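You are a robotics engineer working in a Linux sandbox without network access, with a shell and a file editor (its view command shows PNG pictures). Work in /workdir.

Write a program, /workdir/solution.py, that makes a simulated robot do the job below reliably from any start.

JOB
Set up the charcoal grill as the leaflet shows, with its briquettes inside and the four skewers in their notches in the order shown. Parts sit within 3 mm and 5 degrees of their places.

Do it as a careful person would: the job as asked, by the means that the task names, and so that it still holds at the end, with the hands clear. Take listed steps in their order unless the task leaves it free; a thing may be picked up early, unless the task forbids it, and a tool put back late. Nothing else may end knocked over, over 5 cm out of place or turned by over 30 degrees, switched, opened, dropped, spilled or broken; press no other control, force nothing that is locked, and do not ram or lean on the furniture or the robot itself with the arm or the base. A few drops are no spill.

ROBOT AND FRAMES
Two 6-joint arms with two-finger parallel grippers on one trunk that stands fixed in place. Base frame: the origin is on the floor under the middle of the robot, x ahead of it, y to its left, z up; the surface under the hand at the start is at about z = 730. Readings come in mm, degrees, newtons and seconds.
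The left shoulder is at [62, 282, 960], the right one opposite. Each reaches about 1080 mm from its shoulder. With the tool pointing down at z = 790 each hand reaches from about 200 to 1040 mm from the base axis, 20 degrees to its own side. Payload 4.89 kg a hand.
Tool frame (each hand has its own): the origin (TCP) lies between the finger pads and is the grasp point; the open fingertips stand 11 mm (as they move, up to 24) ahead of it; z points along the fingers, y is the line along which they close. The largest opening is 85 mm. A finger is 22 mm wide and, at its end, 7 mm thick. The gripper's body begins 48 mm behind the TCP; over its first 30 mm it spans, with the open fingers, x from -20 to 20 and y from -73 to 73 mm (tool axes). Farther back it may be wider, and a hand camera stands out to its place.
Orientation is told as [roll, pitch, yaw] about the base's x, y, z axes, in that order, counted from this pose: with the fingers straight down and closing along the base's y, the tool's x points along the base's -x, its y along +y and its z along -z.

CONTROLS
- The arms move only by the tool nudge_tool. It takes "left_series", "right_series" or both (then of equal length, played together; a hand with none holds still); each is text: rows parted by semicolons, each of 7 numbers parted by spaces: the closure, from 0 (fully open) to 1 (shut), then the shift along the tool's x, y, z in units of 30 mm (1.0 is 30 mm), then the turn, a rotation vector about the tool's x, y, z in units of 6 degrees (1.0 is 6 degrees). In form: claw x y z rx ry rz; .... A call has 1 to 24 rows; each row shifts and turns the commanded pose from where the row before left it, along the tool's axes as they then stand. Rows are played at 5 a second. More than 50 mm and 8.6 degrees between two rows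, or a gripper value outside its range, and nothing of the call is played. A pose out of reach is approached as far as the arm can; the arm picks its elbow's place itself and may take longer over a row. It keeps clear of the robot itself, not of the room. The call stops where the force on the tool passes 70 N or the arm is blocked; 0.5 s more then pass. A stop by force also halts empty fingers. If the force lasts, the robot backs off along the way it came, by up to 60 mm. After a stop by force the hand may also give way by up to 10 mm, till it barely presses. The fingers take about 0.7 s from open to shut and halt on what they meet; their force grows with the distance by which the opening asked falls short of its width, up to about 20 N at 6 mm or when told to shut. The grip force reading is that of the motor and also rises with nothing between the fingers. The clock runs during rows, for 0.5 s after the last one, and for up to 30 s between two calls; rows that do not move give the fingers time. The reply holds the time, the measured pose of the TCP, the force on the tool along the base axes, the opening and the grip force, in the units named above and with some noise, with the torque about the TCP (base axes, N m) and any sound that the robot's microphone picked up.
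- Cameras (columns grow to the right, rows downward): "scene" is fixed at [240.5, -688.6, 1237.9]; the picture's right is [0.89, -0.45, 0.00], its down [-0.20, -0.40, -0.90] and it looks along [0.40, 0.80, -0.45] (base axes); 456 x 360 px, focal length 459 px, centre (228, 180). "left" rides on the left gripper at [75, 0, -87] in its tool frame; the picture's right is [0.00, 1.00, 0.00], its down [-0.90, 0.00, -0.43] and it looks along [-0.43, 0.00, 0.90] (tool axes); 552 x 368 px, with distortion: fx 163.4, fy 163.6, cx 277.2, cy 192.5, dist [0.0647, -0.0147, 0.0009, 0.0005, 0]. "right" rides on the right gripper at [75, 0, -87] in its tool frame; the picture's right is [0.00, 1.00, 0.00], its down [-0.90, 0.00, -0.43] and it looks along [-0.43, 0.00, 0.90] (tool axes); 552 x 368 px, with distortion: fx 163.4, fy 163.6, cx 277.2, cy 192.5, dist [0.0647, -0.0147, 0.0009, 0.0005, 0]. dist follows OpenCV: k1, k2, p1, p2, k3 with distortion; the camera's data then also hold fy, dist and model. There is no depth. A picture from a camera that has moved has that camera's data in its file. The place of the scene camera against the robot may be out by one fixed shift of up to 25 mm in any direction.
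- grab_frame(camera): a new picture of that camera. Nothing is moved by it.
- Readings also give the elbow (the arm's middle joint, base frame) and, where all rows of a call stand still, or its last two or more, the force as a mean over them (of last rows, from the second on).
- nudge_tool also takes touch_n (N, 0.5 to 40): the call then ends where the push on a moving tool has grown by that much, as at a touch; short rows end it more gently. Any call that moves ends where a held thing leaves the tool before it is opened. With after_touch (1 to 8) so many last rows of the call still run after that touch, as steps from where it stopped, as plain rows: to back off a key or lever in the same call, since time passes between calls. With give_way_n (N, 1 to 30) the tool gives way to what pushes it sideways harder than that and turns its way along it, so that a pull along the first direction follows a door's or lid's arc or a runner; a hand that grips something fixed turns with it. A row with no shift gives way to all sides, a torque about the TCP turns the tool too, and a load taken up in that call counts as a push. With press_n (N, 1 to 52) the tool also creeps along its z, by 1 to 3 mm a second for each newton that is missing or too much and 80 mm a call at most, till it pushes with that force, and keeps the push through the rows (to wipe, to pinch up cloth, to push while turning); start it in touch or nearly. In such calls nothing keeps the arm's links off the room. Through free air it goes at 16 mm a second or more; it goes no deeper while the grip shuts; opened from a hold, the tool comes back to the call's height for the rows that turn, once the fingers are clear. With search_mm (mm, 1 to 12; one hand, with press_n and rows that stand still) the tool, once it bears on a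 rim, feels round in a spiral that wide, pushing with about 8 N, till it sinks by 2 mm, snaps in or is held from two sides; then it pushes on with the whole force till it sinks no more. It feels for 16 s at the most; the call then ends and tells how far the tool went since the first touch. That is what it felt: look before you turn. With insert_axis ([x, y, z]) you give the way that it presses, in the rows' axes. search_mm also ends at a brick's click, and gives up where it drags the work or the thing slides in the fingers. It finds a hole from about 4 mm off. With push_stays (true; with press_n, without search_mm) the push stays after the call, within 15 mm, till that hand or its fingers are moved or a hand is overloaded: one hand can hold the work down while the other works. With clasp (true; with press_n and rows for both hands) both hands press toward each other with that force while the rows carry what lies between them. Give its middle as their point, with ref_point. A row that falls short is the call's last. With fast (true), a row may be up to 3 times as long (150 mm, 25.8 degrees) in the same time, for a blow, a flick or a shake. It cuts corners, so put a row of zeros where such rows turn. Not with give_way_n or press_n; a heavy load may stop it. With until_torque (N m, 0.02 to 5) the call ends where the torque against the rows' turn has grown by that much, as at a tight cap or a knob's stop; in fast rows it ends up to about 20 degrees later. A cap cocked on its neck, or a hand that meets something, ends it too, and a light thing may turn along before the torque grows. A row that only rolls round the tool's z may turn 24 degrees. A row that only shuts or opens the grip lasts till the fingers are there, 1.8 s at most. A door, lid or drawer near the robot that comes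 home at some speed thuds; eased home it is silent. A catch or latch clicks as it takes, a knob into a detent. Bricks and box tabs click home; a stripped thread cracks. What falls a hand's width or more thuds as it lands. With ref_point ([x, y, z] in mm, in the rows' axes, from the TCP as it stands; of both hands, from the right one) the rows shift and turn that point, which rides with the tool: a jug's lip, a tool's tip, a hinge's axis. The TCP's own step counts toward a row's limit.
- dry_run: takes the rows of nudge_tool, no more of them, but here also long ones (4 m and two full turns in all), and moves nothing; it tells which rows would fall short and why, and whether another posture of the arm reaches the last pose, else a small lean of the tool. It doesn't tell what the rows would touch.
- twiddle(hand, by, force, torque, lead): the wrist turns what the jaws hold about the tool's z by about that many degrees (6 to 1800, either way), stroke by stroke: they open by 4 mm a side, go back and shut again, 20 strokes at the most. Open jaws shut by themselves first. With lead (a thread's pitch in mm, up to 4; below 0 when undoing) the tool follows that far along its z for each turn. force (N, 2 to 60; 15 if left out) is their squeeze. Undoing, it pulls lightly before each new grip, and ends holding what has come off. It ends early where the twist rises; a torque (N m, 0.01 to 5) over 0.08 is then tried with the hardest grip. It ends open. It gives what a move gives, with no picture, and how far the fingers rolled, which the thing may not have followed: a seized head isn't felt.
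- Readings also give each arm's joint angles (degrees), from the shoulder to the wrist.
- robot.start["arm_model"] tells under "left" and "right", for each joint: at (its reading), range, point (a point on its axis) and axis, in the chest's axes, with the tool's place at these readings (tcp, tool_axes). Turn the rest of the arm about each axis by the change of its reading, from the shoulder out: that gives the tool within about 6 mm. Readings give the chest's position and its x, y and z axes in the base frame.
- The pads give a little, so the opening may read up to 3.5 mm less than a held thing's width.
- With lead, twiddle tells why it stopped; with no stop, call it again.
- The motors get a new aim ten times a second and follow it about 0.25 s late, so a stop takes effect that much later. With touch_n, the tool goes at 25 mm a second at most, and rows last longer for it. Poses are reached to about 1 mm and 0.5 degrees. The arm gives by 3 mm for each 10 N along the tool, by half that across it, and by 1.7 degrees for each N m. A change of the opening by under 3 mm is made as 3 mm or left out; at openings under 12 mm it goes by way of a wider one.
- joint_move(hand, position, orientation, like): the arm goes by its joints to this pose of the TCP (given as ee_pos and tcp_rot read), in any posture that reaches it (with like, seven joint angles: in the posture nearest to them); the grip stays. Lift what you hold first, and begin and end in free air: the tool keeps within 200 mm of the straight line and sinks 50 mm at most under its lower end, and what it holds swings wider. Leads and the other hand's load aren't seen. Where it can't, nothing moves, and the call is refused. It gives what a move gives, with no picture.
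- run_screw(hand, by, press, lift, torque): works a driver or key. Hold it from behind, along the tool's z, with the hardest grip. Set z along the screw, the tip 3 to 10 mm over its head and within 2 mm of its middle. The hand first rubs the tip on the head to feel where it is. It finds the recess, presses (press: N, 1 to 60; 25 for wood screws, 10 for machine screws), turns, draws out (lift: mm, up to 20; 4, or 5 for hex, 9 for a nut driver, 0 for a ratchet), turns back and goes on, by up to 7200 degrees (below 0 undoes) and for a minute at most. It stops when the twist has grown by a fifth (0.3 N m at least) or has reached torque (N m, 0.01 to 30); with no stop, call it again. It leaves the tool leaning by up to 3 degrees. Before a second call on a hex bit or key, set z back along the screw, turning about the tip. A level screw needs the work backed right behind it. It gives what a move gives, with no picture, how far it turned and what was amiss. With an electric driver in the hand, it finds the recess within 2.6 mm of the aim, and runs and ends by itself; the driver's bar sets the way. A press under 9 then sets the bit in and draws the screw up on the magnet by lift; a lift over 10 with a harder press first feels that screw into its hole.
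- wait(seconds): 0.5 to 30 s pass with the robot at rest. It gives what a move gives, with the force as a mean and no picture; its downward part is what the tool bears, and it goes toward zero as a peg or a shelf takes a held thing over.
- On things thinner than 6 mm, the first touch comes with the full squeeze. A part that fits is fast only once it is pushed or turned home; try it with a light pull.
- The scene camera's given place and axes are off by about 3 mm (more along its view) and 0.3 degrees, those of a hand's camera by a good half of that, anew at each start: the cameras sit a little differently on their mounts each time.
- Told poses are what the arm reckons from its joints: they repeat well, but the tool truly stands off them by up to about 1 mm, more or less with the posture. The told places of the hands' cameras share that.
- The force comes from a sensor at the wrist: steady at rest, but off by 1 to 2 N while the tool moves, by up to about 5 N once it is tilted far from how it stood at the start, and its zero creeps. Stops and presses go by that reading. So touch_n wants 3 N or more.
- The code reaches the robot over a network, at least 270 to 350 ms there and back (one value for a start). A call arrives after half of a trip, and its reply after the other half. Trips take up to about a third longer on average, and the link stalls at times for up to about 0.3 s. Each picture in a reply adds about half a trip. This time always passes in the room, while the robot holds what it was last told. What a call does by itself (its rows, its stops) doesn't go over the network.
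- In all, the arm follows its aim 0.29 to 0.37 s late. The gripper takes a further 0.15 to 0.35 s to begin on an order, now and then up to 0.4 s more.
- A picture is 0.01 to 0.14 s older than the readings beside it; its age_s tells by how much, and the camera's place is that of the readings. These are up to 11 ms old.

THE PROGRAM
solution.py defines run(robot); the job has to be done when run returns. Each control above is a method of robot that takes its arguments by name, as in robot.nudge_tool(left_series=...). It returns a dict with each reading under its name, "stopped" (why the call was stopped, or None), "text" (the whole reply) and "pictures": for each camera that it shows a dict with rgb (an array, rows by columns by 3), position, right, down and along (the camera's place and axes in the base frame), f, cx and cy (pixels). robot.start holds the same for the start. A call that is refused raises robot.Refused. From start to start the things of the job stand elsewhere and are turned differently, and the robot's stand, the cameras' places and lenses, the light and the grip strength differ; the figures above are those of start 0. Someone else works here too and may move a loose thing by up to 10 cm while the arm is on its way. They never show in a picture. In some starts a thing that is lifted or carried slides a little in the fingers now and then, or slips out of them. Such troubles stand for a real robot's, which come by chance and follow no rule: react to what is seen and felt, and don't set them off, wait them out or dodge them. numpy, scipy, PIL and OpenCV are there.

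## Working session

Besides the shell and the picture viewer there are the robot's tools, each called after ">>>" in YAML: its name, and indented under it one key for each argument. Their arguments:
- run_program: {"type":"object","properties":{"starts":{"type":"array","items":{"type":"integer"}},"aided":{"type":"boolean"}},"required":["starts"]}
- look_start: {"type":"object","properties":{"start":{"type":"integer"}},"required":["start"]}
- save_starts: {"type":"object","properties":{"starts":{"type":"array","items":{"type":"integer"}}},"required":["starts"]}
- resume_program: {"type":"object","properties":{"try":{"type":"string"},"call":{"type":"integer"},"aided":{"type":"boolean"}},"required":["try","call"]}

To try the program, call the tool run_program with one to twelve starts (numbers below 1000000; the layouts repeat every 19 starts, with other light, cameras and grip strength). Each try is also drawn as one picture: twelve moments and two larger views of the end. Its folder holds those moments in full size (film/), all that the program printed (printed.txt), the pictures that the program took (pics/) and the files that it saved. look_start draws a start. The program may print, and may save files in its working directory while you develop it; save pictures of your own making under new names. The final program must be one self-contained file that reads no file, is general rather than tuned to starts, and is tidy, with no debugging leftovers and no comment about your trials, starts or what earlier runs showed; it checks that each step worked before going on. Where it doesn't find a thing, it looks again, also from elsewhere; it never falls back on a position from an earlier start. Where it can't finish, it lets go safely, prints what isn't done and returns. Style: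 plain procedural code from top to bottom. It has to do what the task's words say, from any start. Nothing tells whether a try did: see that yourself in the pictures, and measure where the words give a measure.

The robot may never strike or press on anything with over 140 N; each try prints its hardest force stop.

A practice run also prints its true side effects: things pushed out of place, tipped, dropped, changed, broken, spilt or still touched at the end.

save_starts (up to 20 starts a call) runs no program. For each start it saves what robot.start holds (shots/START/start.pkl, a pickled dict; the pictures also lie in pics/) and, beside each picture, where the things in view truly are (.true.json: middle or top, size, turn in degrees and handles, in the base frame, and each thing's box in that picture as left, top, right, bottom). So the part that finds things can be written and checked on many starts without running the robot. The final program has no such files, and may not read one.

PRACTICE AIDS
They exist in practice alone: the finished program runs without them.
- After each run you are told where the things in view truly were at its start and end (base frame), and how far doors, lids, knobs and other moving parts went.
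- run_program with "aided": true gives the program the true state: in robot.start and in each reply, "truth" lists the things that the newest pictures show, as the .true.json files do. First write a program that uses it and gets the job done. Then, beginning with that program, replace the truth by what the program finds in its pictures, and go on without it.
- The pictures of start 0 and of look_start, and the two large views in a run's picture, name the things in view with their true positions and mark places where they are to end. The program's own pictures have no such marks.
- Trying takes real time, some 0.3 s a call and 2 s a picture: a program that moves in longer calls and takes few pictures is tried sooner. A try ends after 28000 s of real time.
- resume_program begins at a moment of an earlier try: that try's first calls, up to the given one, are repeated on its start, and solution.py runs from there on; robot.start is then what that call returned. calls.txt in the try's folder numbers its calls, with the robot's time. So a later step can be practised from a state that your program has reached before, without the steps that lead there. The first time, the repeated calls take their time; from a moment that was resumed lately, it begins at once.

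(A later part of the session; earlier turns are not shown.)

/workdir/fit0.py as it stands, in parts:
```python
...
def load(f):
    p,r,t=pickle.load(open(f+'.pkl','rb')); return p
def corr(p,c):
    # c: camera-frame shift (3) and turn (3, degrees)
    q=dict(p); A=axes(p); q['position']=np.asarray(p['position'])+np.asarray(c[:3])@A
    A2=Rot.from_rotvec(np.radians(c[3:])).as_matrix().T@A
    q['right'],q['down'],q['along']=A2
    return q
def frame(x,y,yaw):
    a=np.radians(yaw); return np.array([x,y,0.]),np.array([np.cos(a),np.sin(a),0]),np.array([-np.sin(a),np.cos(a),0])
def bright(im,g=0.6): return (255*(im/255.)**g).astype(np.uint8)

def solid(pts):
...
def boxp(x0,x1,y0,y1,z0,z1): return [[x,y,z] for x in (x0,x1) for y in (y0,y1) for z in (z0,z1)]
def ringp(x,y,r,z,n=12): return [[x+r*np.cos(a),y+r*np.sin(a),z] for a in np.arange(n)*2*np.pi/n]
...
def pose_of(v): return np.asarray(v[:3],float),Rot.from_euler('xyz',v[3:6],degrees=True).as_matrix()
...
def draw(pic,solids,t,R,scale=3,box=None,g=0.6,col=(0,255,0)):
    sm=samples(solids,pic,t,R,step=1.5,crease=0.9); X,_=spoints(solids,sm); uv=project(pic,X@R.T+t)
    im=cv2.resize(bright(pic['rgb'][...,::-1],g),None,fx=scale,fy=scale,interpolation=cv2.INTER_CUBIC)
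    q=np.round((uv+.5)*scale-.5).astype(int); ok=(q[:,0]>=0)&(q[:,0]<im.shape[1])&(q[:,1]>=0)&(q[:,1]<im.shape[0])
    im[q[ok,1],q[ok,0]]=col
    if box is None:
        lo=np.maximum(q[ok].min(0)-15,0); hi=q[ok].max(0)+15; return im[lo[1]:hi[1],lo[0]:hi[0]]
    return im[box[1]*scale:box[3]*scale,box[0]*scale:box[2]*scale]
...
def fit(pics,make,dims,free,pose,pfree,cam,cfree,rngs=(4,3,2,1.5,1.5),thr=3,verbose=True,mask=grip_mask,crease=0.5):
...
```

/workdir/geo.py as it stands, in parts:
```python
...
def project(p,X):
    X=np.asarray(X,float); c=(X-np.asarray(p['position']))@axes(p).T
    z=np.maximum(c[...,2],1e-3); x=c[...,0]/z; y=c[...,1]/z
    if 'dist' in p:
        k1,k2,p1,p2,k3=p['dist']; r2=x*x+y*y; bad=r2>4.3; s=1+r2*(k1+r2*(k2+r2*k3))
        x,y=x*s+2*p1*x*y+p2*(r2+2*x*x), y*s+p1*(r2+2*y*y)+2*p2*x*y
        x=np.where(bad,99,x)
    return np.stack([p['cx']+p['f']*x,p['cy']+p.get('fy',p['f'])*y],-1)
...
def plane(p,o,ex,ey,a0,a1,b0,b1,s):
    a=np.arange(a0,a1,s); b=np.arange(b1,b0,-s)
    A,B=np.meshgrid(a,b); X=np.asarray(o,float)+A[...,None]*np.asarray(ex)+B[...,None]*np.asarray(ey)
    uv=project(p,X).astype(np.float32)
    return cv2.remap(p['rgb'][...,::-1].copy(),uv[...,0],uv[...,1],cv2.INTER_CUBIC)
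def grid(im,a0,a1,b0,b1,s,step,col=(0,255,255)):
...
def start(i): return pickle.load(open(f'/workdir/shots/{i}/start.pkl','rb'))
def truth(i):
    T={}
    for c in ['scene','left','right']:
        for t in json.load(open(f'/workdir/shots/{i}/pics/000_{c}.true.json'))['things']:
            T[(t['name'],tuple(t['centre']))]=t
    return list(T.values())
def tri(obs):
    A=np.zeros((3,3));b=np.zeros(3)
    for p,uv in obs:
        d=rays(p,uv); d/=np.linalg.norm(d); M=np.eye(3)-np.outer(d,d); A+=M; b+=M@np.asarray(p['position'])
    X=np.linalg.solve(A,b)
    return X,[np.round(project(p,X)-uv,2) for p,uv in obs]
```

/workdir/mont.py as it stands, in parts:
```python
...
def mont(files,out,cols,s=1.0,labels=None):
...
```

View /workdir/tmp/a.png

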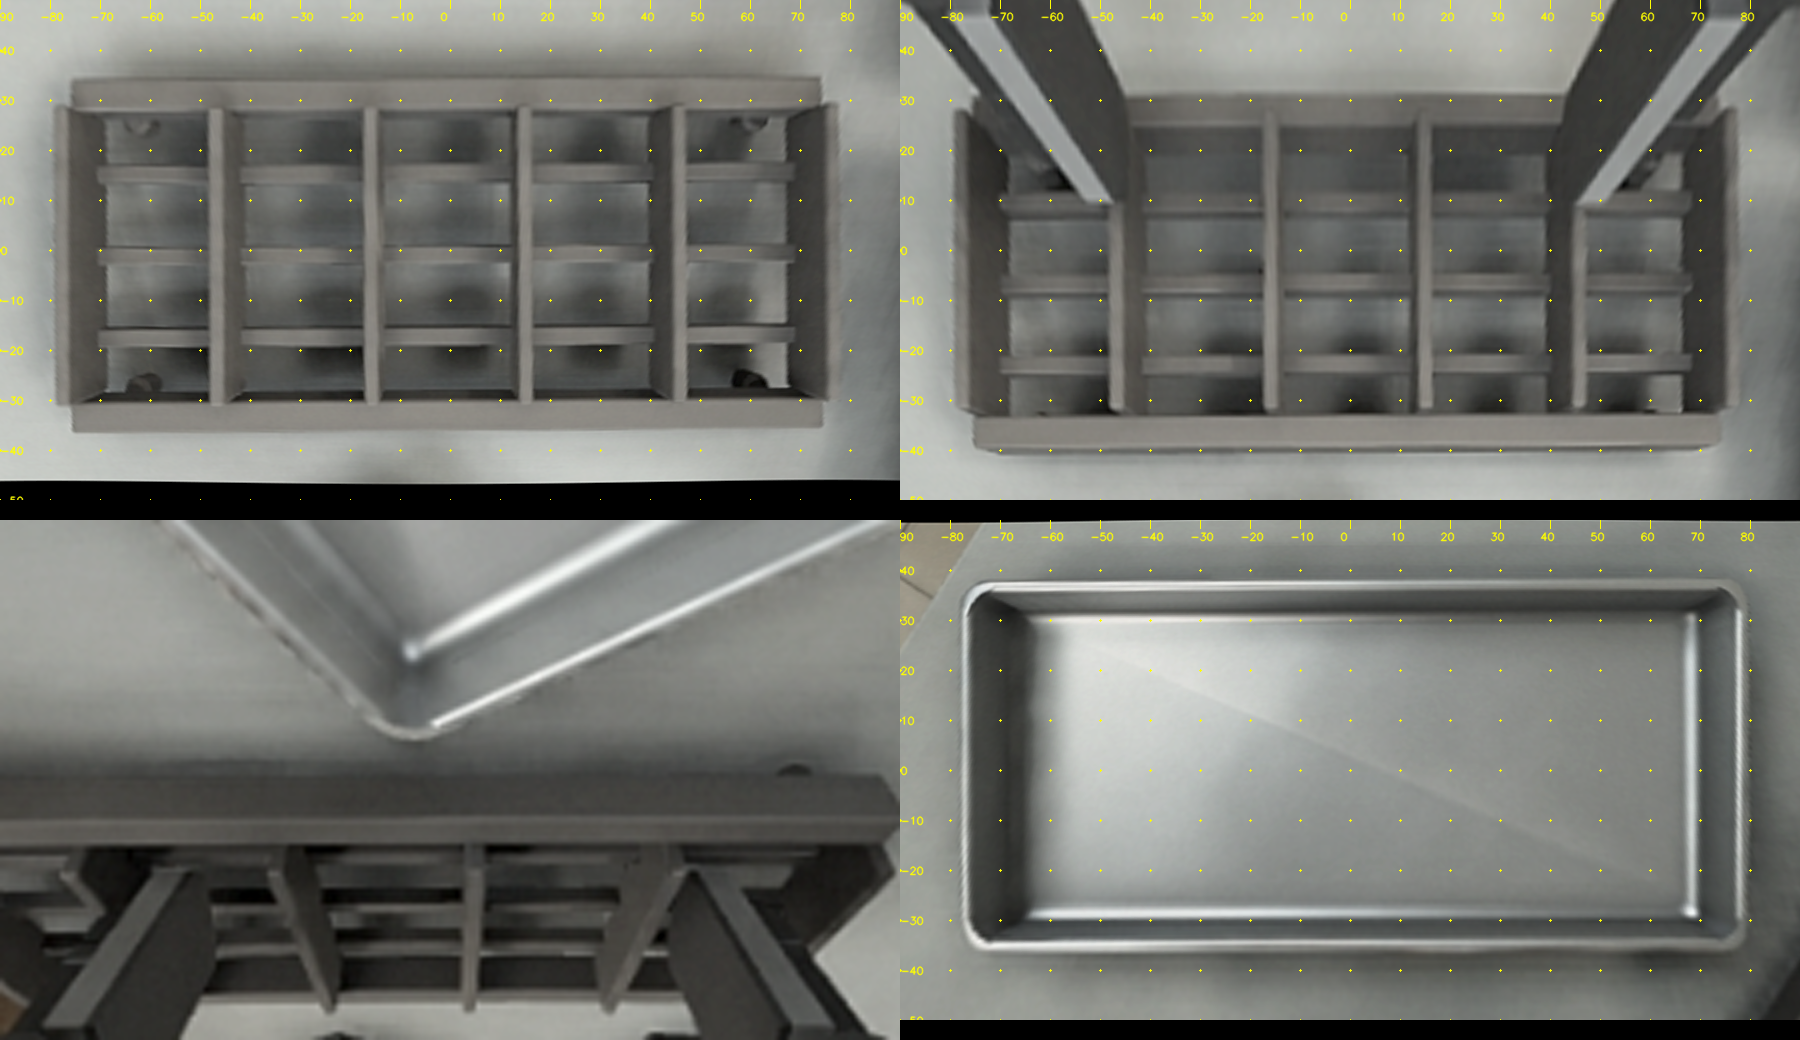

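View /workdir/tmp/b.png

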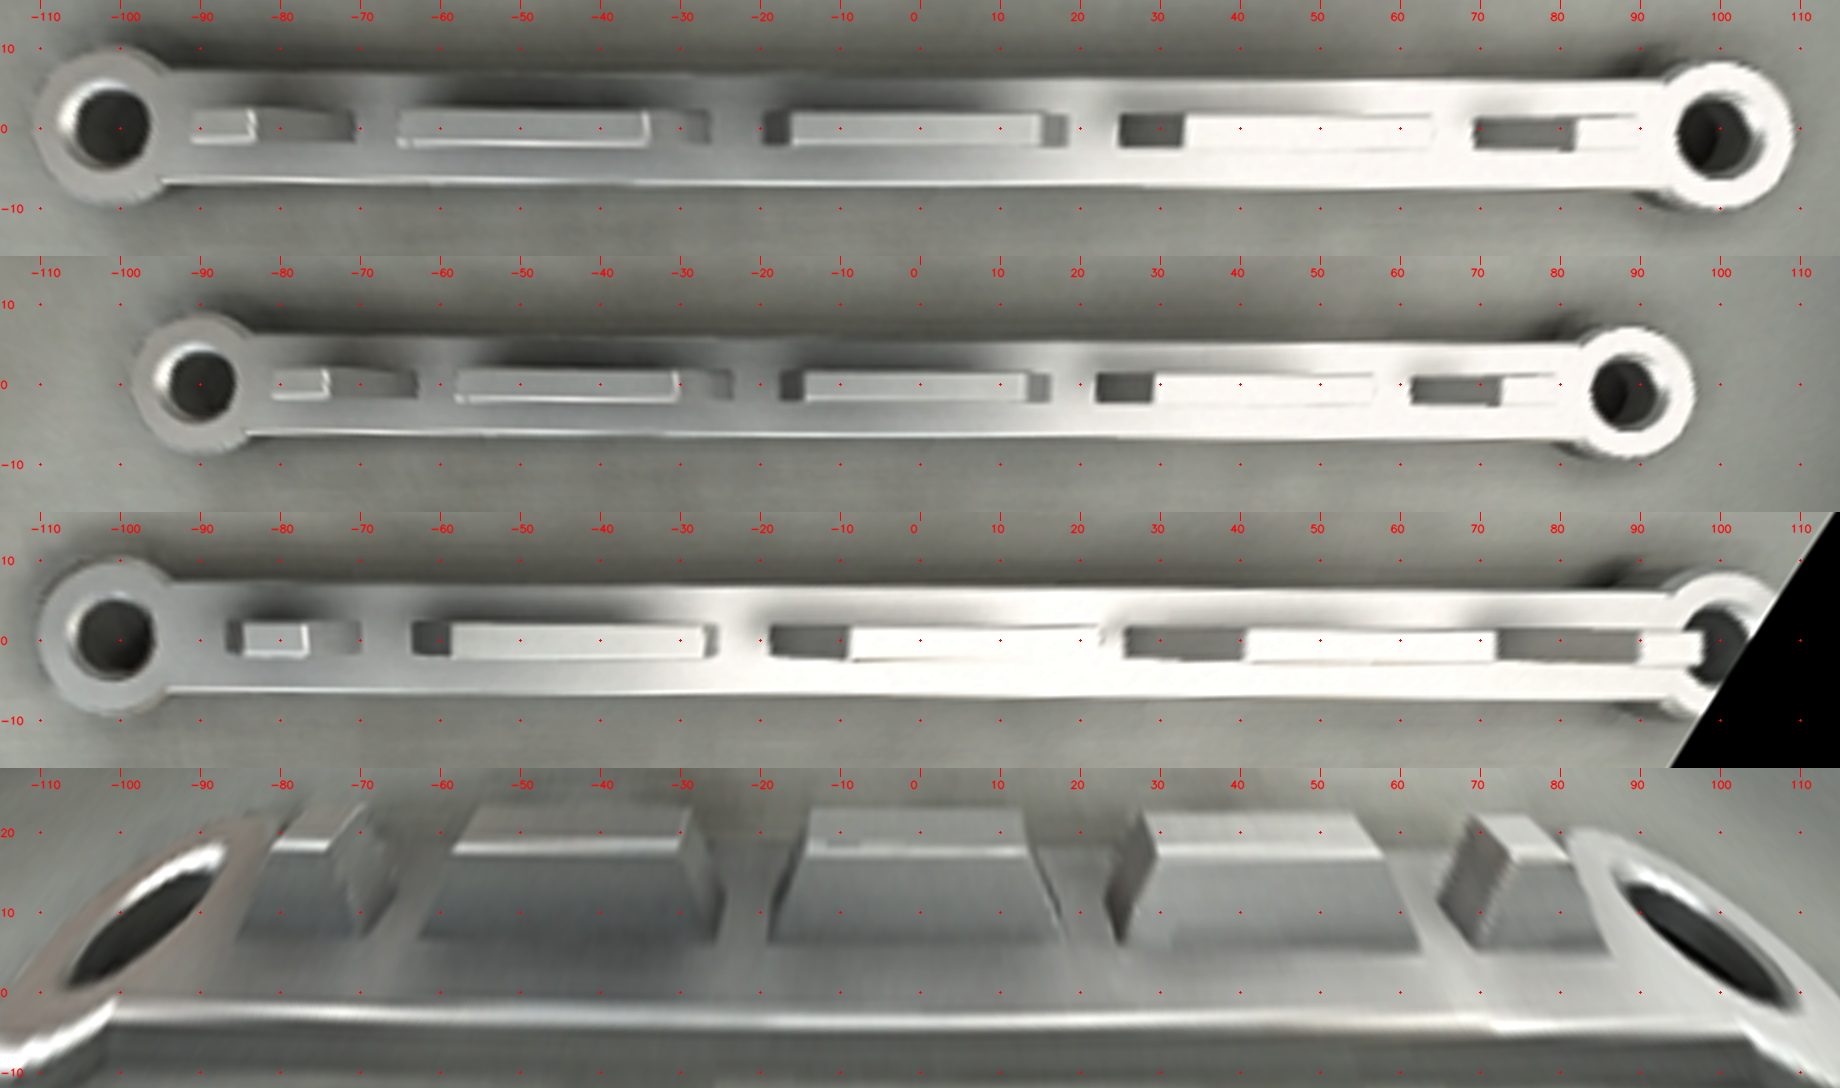

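```bash
cd /workdir; cat > t.py <<'E'
from fit0 import *
R='runs/004_start11/'
cam=[1.25,-.1,-1.3,-.05,.2,-.1]
def grate(d):
    S=[]
    for s in(-1,1):
        S.append(boxp(-d['L'],d['L'],s*d['yi'],s*d['W'],d['z0'],d['z1']))
        for k in (.5,1.5,2.5): S.append(boxp(s*k*d['p']-d['t'],s*k*d['p']+d['t'],-d['yd'],d['yd'],d['z0'],d['z2']))
        for q in(-1,1): S.append(ringp(s*d['fx'],q*d['fy'],d['fr'],0,10)+ringp(s*d['fx'],q*d['fy'],d['fr'],d['z0'],10))
    for y in(-1,0,1): S.append(boxp(-d['L']+3,d['L']-3,y*d['by']-d['bt'],y*d['by']+d['bt'],d['z0'],d['zb']))
    return S
d=dict(L=79.5,W=37.5,yi=31.5,z0=5,z1=14,p=31.2,t=1.5,yd=30.5,z2=20,fx=70,fy=31,fr=3,by=18,bt=1.7,zb=8)
pics=[load(R+'g%d'%i) for i in range(5)]
d,pose,_=fit(pics,grate,d,['z1','z0','zb','z2'],[578,381,730,0,0,-90],[0,1,5],cam,[],rngs=(3,2,1.5))
d,pose,_=fit(pics,grate,d,[k for k in d if k not in('fr',)],pose,[0,1,5],cam,[],rngs=(2,1.5,1.5))
S=[solid(p) for p in grate(d)]
ims=[draw(corr(pics[i],cam),S,*pose_of(pose),scale=3,box=b,g=.8) for i,b in ((0,(130,50,420,190)),(2,(130,150,420,260)))]
def rail(d):
    S=[boxp(-93,93,-d['w'],d['w'],0,d['h'])]
    for s in(-1,1):
        S.append(ringp(s*d['e'],0,d['R'],0,16)+ringp(s*d['e'],0,d['R'],d['h'],16))
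    for k in(-1,0,1):
        S.append(boxp(k*d['p']-d['b'],k*d['p']+d['b'],-d['t'],d['t'],d['h'],d['h'])+boxp(k*d['p']-d['c'],k*d['p']+d['c'],-d['t'],d['t'],d['H'],d['H']))
    for s in(-1,1):
        S.append(boxp(s*(2*d['p']-d['b']),s*d['eb'],-d['t'],d['t'],d['h'],d['h'])+boxp(s*(2*d['p']-d['c']),s*d['ec'],-d['t'],d['t'],d['H'],d['H']))
    return S
d=dict(w=7,h=6,e=100,R=9.7,p=44,b=18.7,c=14,t=2,H=19,eb=86,ec=81)
pics=[load(R+'r%d'%i) for i in range(5)]
d,pose,_=fit(pics,rail,d,['h','H'],[615,-117,730,0,0,-86],[0,1,5],cam,[],rngs=(3,2,1.5))
d,pose,_=fit(pics,rail,d,list(d),pose,[0,1,5],cam,[],rngs=(2,1.5,1.5))
S=[solid(p) for p in rail(d)]
ims+=[draw(corr(pics[i],cam),S,*pose_of(pose),scale=3,box=b,g=1.2) for i,b in ((1,(130,120,420,200)),(4,(100,100,390,200)))]
def pan(d):
    S=[]
    for s in(-1,1):
        S.append(boxp(-74,74,s*(d['W']-d['t']),s*d['W'],d['H'],d['H'])+boxp(-74,74,s*(d['W0']-d['t']),s*d['W0'],0,0))
        S.append(boxp(s*(d['L']-d['t']),s*d['L'],-32,32,d['H'],d['H'])+boxp(s*(d['L0']-d['t']),s*d['L0'],-32,32,0,0))
    return S
d=dict(L=80,W=38,L0=80,W0=38,H=18,t=2)
pics=[load(R+'n%d'%i) for i in range(3)]+[load(R+'g%d'%i) for i in (1,2)]
d,pose,_=fit(pics,pan,d,['H'],[434,373,730,0,0,33],[0,1,5],cam,[],rngs=(3,2,1.5))
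d,pose,_=fit(pics,pan,d,list(d),pose,[0,1,5],cam,[],rngs=(2,1.5,1.5))
S=[solid(p) for p in pan(d)]
ims+=[draw(corr(pics[i],cam),S,*pose_of(pose),scale=3,box=b,g=1.2) for i,b in ((2,(130,50,420,220)),(4,(130,30,420,200)))]
mont(ims,'tmp/a.png',2)
ims=[]
o,ex,ey=frame(495.5,-95,-89)
p=corr(load(R+'r5'),cam); a=grid(bright(plane(p,o+[0,0,758],ex,ey,-85,150,-95,95,0.25),1),-85,150,-95,95,0.25,10,(255,0,0))
p=load(R+'l1'); b=cv2.resize(p['rgb'][::-1,::-1,::-1][150:320,130:350],None,fx=4,fy=4,interpolation=cv2.INTER_CUBIC)
mont([a,b],'tmp/b.png',2)
E
time python3 t.py
```

```text
{'z1': 13.3, 'z0': 5.73, 'zb': 8.93, 'z2': 18.94} pose [577.17 380.96 730.     0.     0.   -89.68] cam [ 1.25 -0.1  -1.3  -0.05  0.2  -0.1 ]
med [0.34, 0.31, 0.42, 0.51, 0.3]
{'L': 79.32, 'W': 37.13, 'yi': 30.72, 'z0': 5.29, 'z1': 13.76, 'p': 31.29, 't': 1.34, 'yd': 30.36, 'z2': 18.57, 'fx': 69.9, 'fy': 30.49, 'by': 18.07, 'bt': 1.77, 'zb': 8.96} pose [577.13 380.95 730.     0.     0.   -89.69] cam [ 1.25 -0.1  -1.3  -0.05  0.2  -0.1 ]
med [0.19, 0.18, 0.26, 0.38, 0.16]
{'h': 5.46, 'H': 17.68} pose [ 614.77 -116.49  730.      0.      0.    -86.26] cam [ 1.25 -0.1  -1.3  -0.05  0.2  -0.1 ]
med [0.32, 0.4, 0.39, 0.3, 0.34]
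{'w': 6.83, 'h': 5.71, 'e': 99.34, 'R': 9.9, 'p': 44.07, 'b': 18.88, 'c': 14.07, 't': 1.89, 'H': 17.7, 'eb': 85.84, 'ec': 81.09} pose [ 614.73 -116.42  730.      0.      0.    -86.34] cam [ 1.25 -0.1  -1.3  -0.05  0.2  -0.1 ]
med [0.28, 0.31, 0.31, 0.32, 0.32]
{'H': 17.61} pose [433.94 373.11 730.     0.     0.    33.18] cam [ 1.25 -0.1  -1.3  -0.05  0.2  -0.1 ]
med [0.35, 0.42, 0.67, 0.18, 0.51]
{'L': 79.74, 'W': 38.08, 'L0': 79.79, 'W0': 37.71, 'H': 17.61, 't': 1.89} pose [434.08 373.09 730.     0.     0.    33.21] cam [ 1.25 -0.1  -1.3  -0.05  0.2  -0.1 ]
med [0.38, 0.32, 0.54, 0.14, 0.55]/workdir/fit0.py:71: RuntimeWarning: invalid value encountered in cast
  q=np.round((uv+.5)*scale-.5).astype(int); ok=(q[:,0]>=0)&(q[:,0]<im.shape[1])&(q[:,1]>=0)&(q[:,1]<im.shape[0])

real	0m3.981s
user	0m6.418s
sys	0m0.159s
```

View /workdir/tmp/a.png

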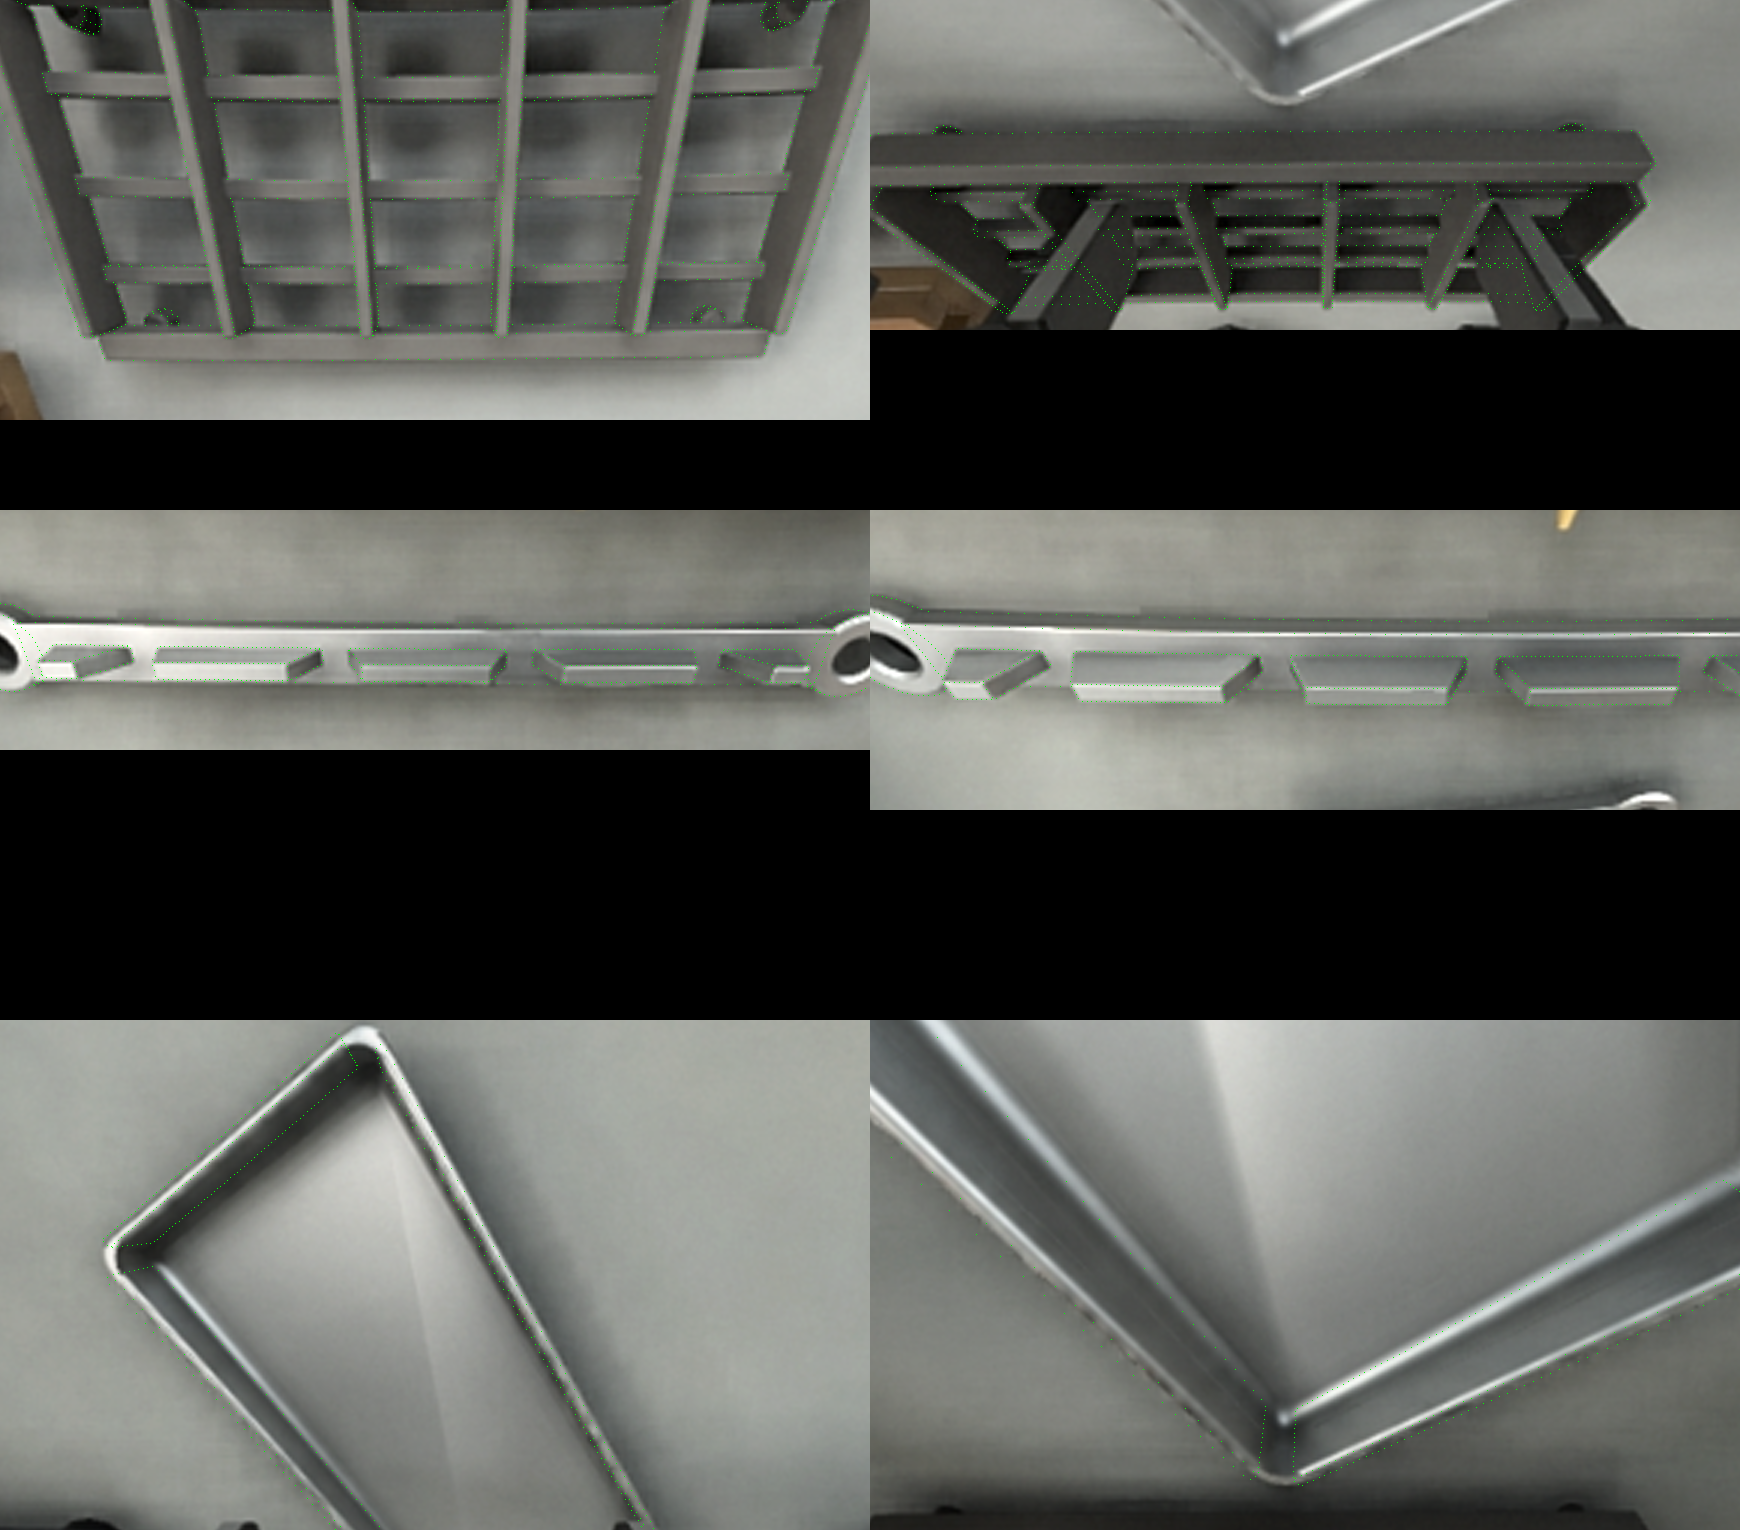

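View /workdir/tmp/b.png

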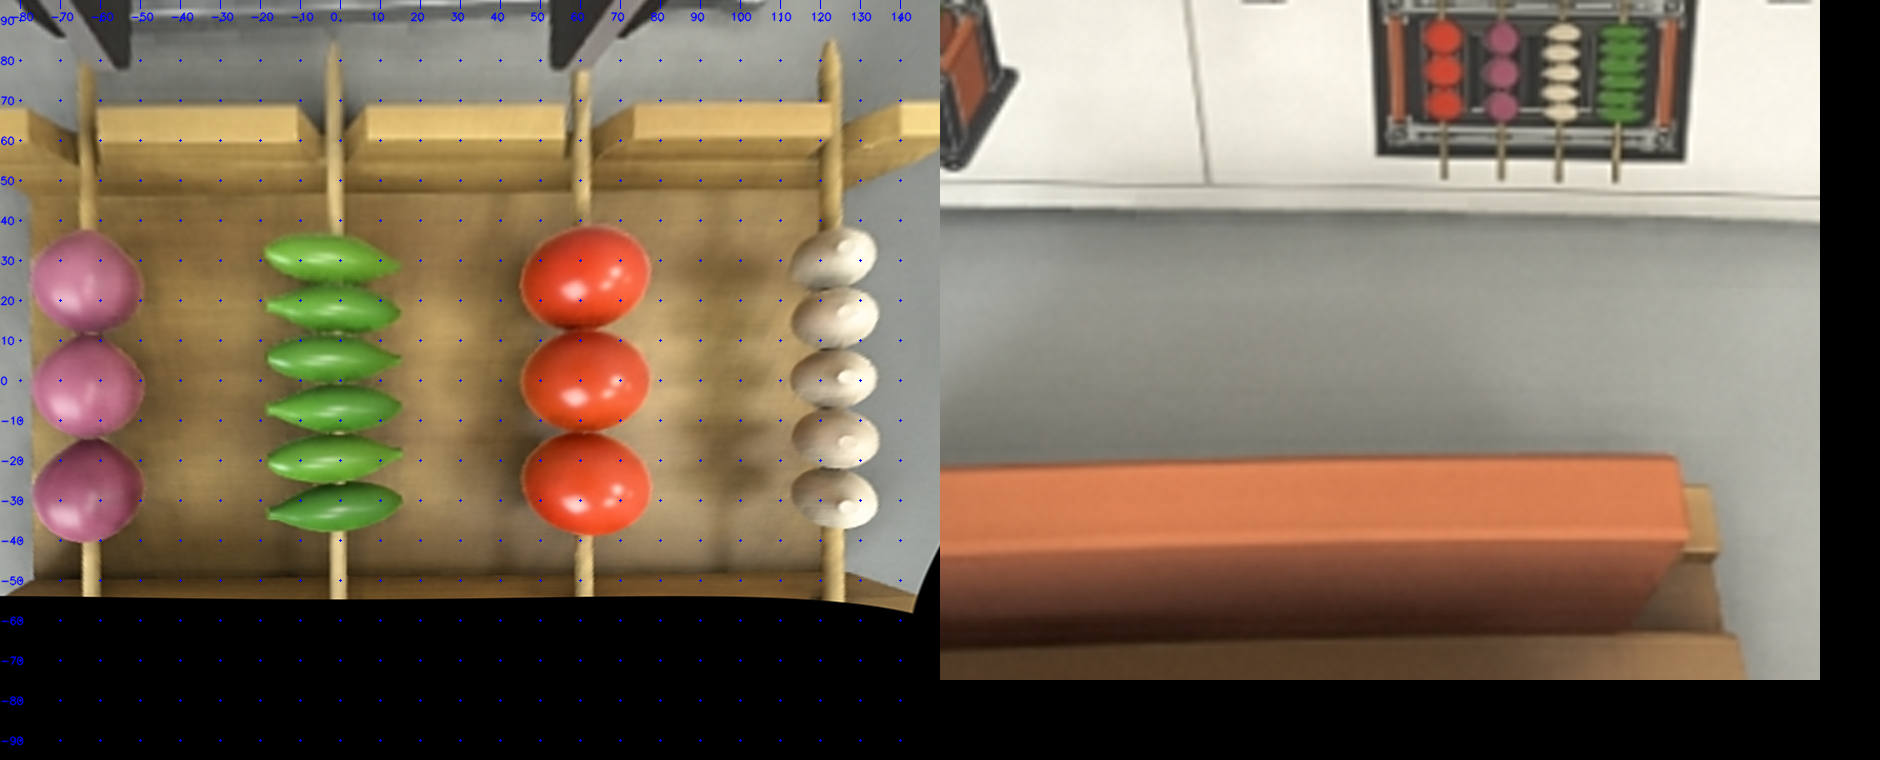

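```bash
cd /workdir; python3 - <<'E'
from fit0 import *
R='runs/004_start11/'
ims=[]
for k in ['c0','c1','c2','c3']:
    im=cv2.resize(load(R+k)['rgb'][...,::-1],None,fx=1.6,fy=1.6,interpolation=cv2.INTER_CUBIC)
    for u in range(0,552,50):
        for v in range(0,368,50): cv2.circle(im,(int(u*1.6),int(v*1.6)),2,(0,0,255),-1)
    ims.append(im)
mont(ims,'tmp/a.png',2)
E
python3 - <<'E'
from fit0 import *
R='runs/004_start11/'
ims=[]
for k in ['b3','b10','s0','g0','r0','r1','r2','r3','r4','r5','r6','r7','w0','l0']:
    ims.append(plane(load(R+k),[0,0,735],[0,-1,0],[1,0,0],-100,300,550,780,1.3))
mont(ims,'tmp/b.png',5,1,['b3','b10','s0','g0','r0','r1','r2','r3','r4','r5','r6','r7','w0','l0'])
E
```

```text
(no output)
```

View /workdir/tmp/a.png

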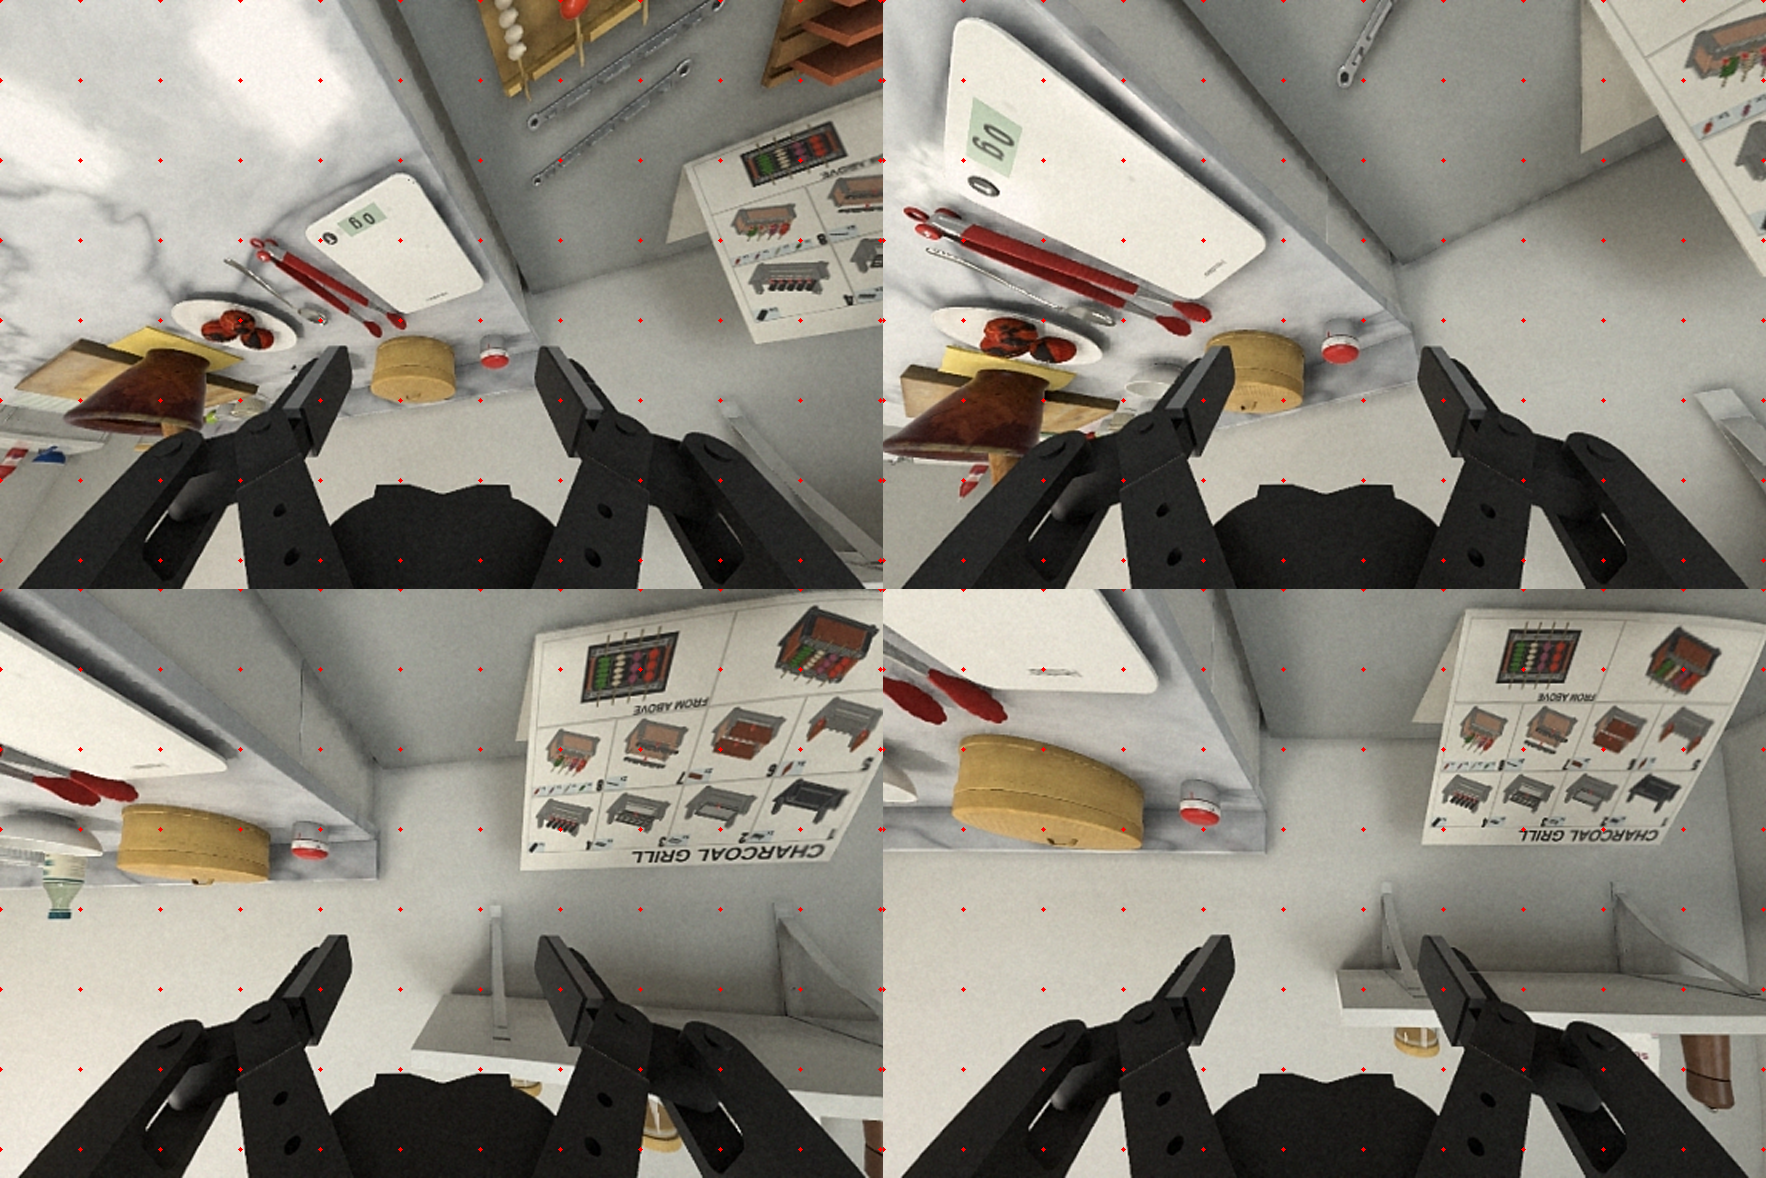

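View /workdir/tmp/b.png

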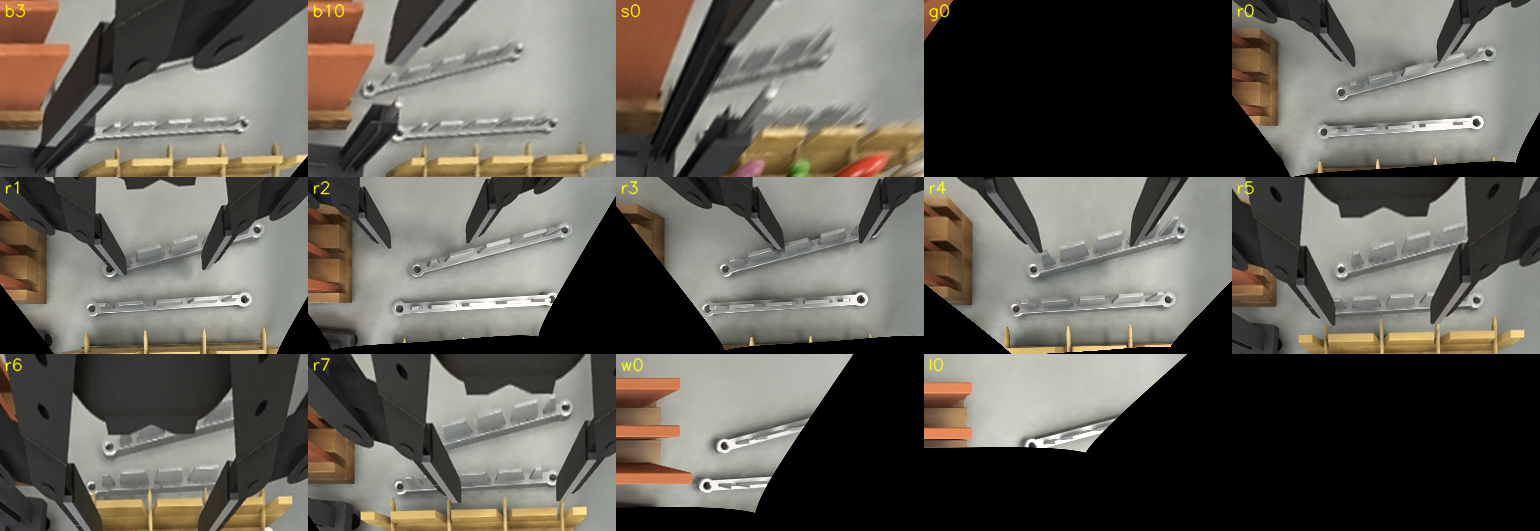

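```bash
cd /workdir; python3 - <<'E'
from fit0 import *
np.set_printoptions(precision=1,suppress=True)
R='runs/004_start11/'
P={k:load(R+k) for k in ['c0','c1','c2','c3','c4']}
def T(name,*uv):
    obs=[]
    for u,v in uv:
        k='c%d'%((u>=883)+2*(v>=589)); obs.append((P[k],np.array([(u%883+.5)/1.6-.5,(v%589+.5)/1.6-.5])))
    X,r=tri(obs); print(name,X,np.abs(r).max())
T('shelf front',(412,1049),(1342,1010))
T('shelf front top',(412,1064),(1342,1027))
T('shelf wall',(441,995),(1337,970))
T('bracket',(496,905),(1386,883),(1712,392),(728,402))
T('bracket2',(784,905),(1617,883))
T('scale',(483,288),(1265,243),(228,765),(1157,687))
T('scale near',(405,175),(970,19))
T('leaf tr',(521,870),(1423,844),(755,342))
T('leaf br',(537,634),(1466,610),(686,164))
T('leaf tl',(828,862),(1662,845))
T('leaf foot',(516,742),(1413,722),(666,242),(1582,152))
T('counter splash top',(376,879),(1265,853))
T('counter back',(375,833),(1262,812),(527,335),(1412,330))
T('timer',(309,850),(1199,810),(493,358),(1340,349))
E
python3 - <<'E'
from fit0 import *
ims=[]
for i in range(19):
    p=start(i)['pictures']['scene']
    t=[t for t in truth(i) if t['name']=='long clay wall']; c=np.mean([q['centre'] for q in t],0)
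    uv=project(p,c+[170,-120,20]).astype(int)
    im=cv2.copyMakeBorder(p['rgb'][...,::-1],100,100,100,100,0)
    ims.append(im[uv[1]+50:uv[1]+150,uv[0]+40:uv[0]+160])
mont(ims,'tmp/a.png',7,2.2,list(range(19)))
E
```

```text
shelf front [ 827.1 -181.8 1243. ] 0.29
shelf front top [ 830.  -182.2 1263.1] 0.93
shelf wall [1020.  -180.3 1231.6] 0.28
bracket [1061.   -67.4 1051.6] 1.4
bracket2 [1070.3  421.  1054.3] 0.28
scale [ 724.1 -357.   915.4] 1.61
scale near [ 515.3 -356.2  915.3] 0.01
leaf tr [955.8 -26.5 995.3] 0.89
leaf br [808.4 -21.  736.5] 0.91
leaf tl [ 958.2  379.5 1001.3] 0.35
leaf foot [1001.1  -26.7  733. ] 0.84
counter splash top [1038.8 -332.1  989.8] 0.12
counter back [1067.4 -350.8  871. ] 5.63
timer [ 939.7 -424.   942.8] 1.23
```

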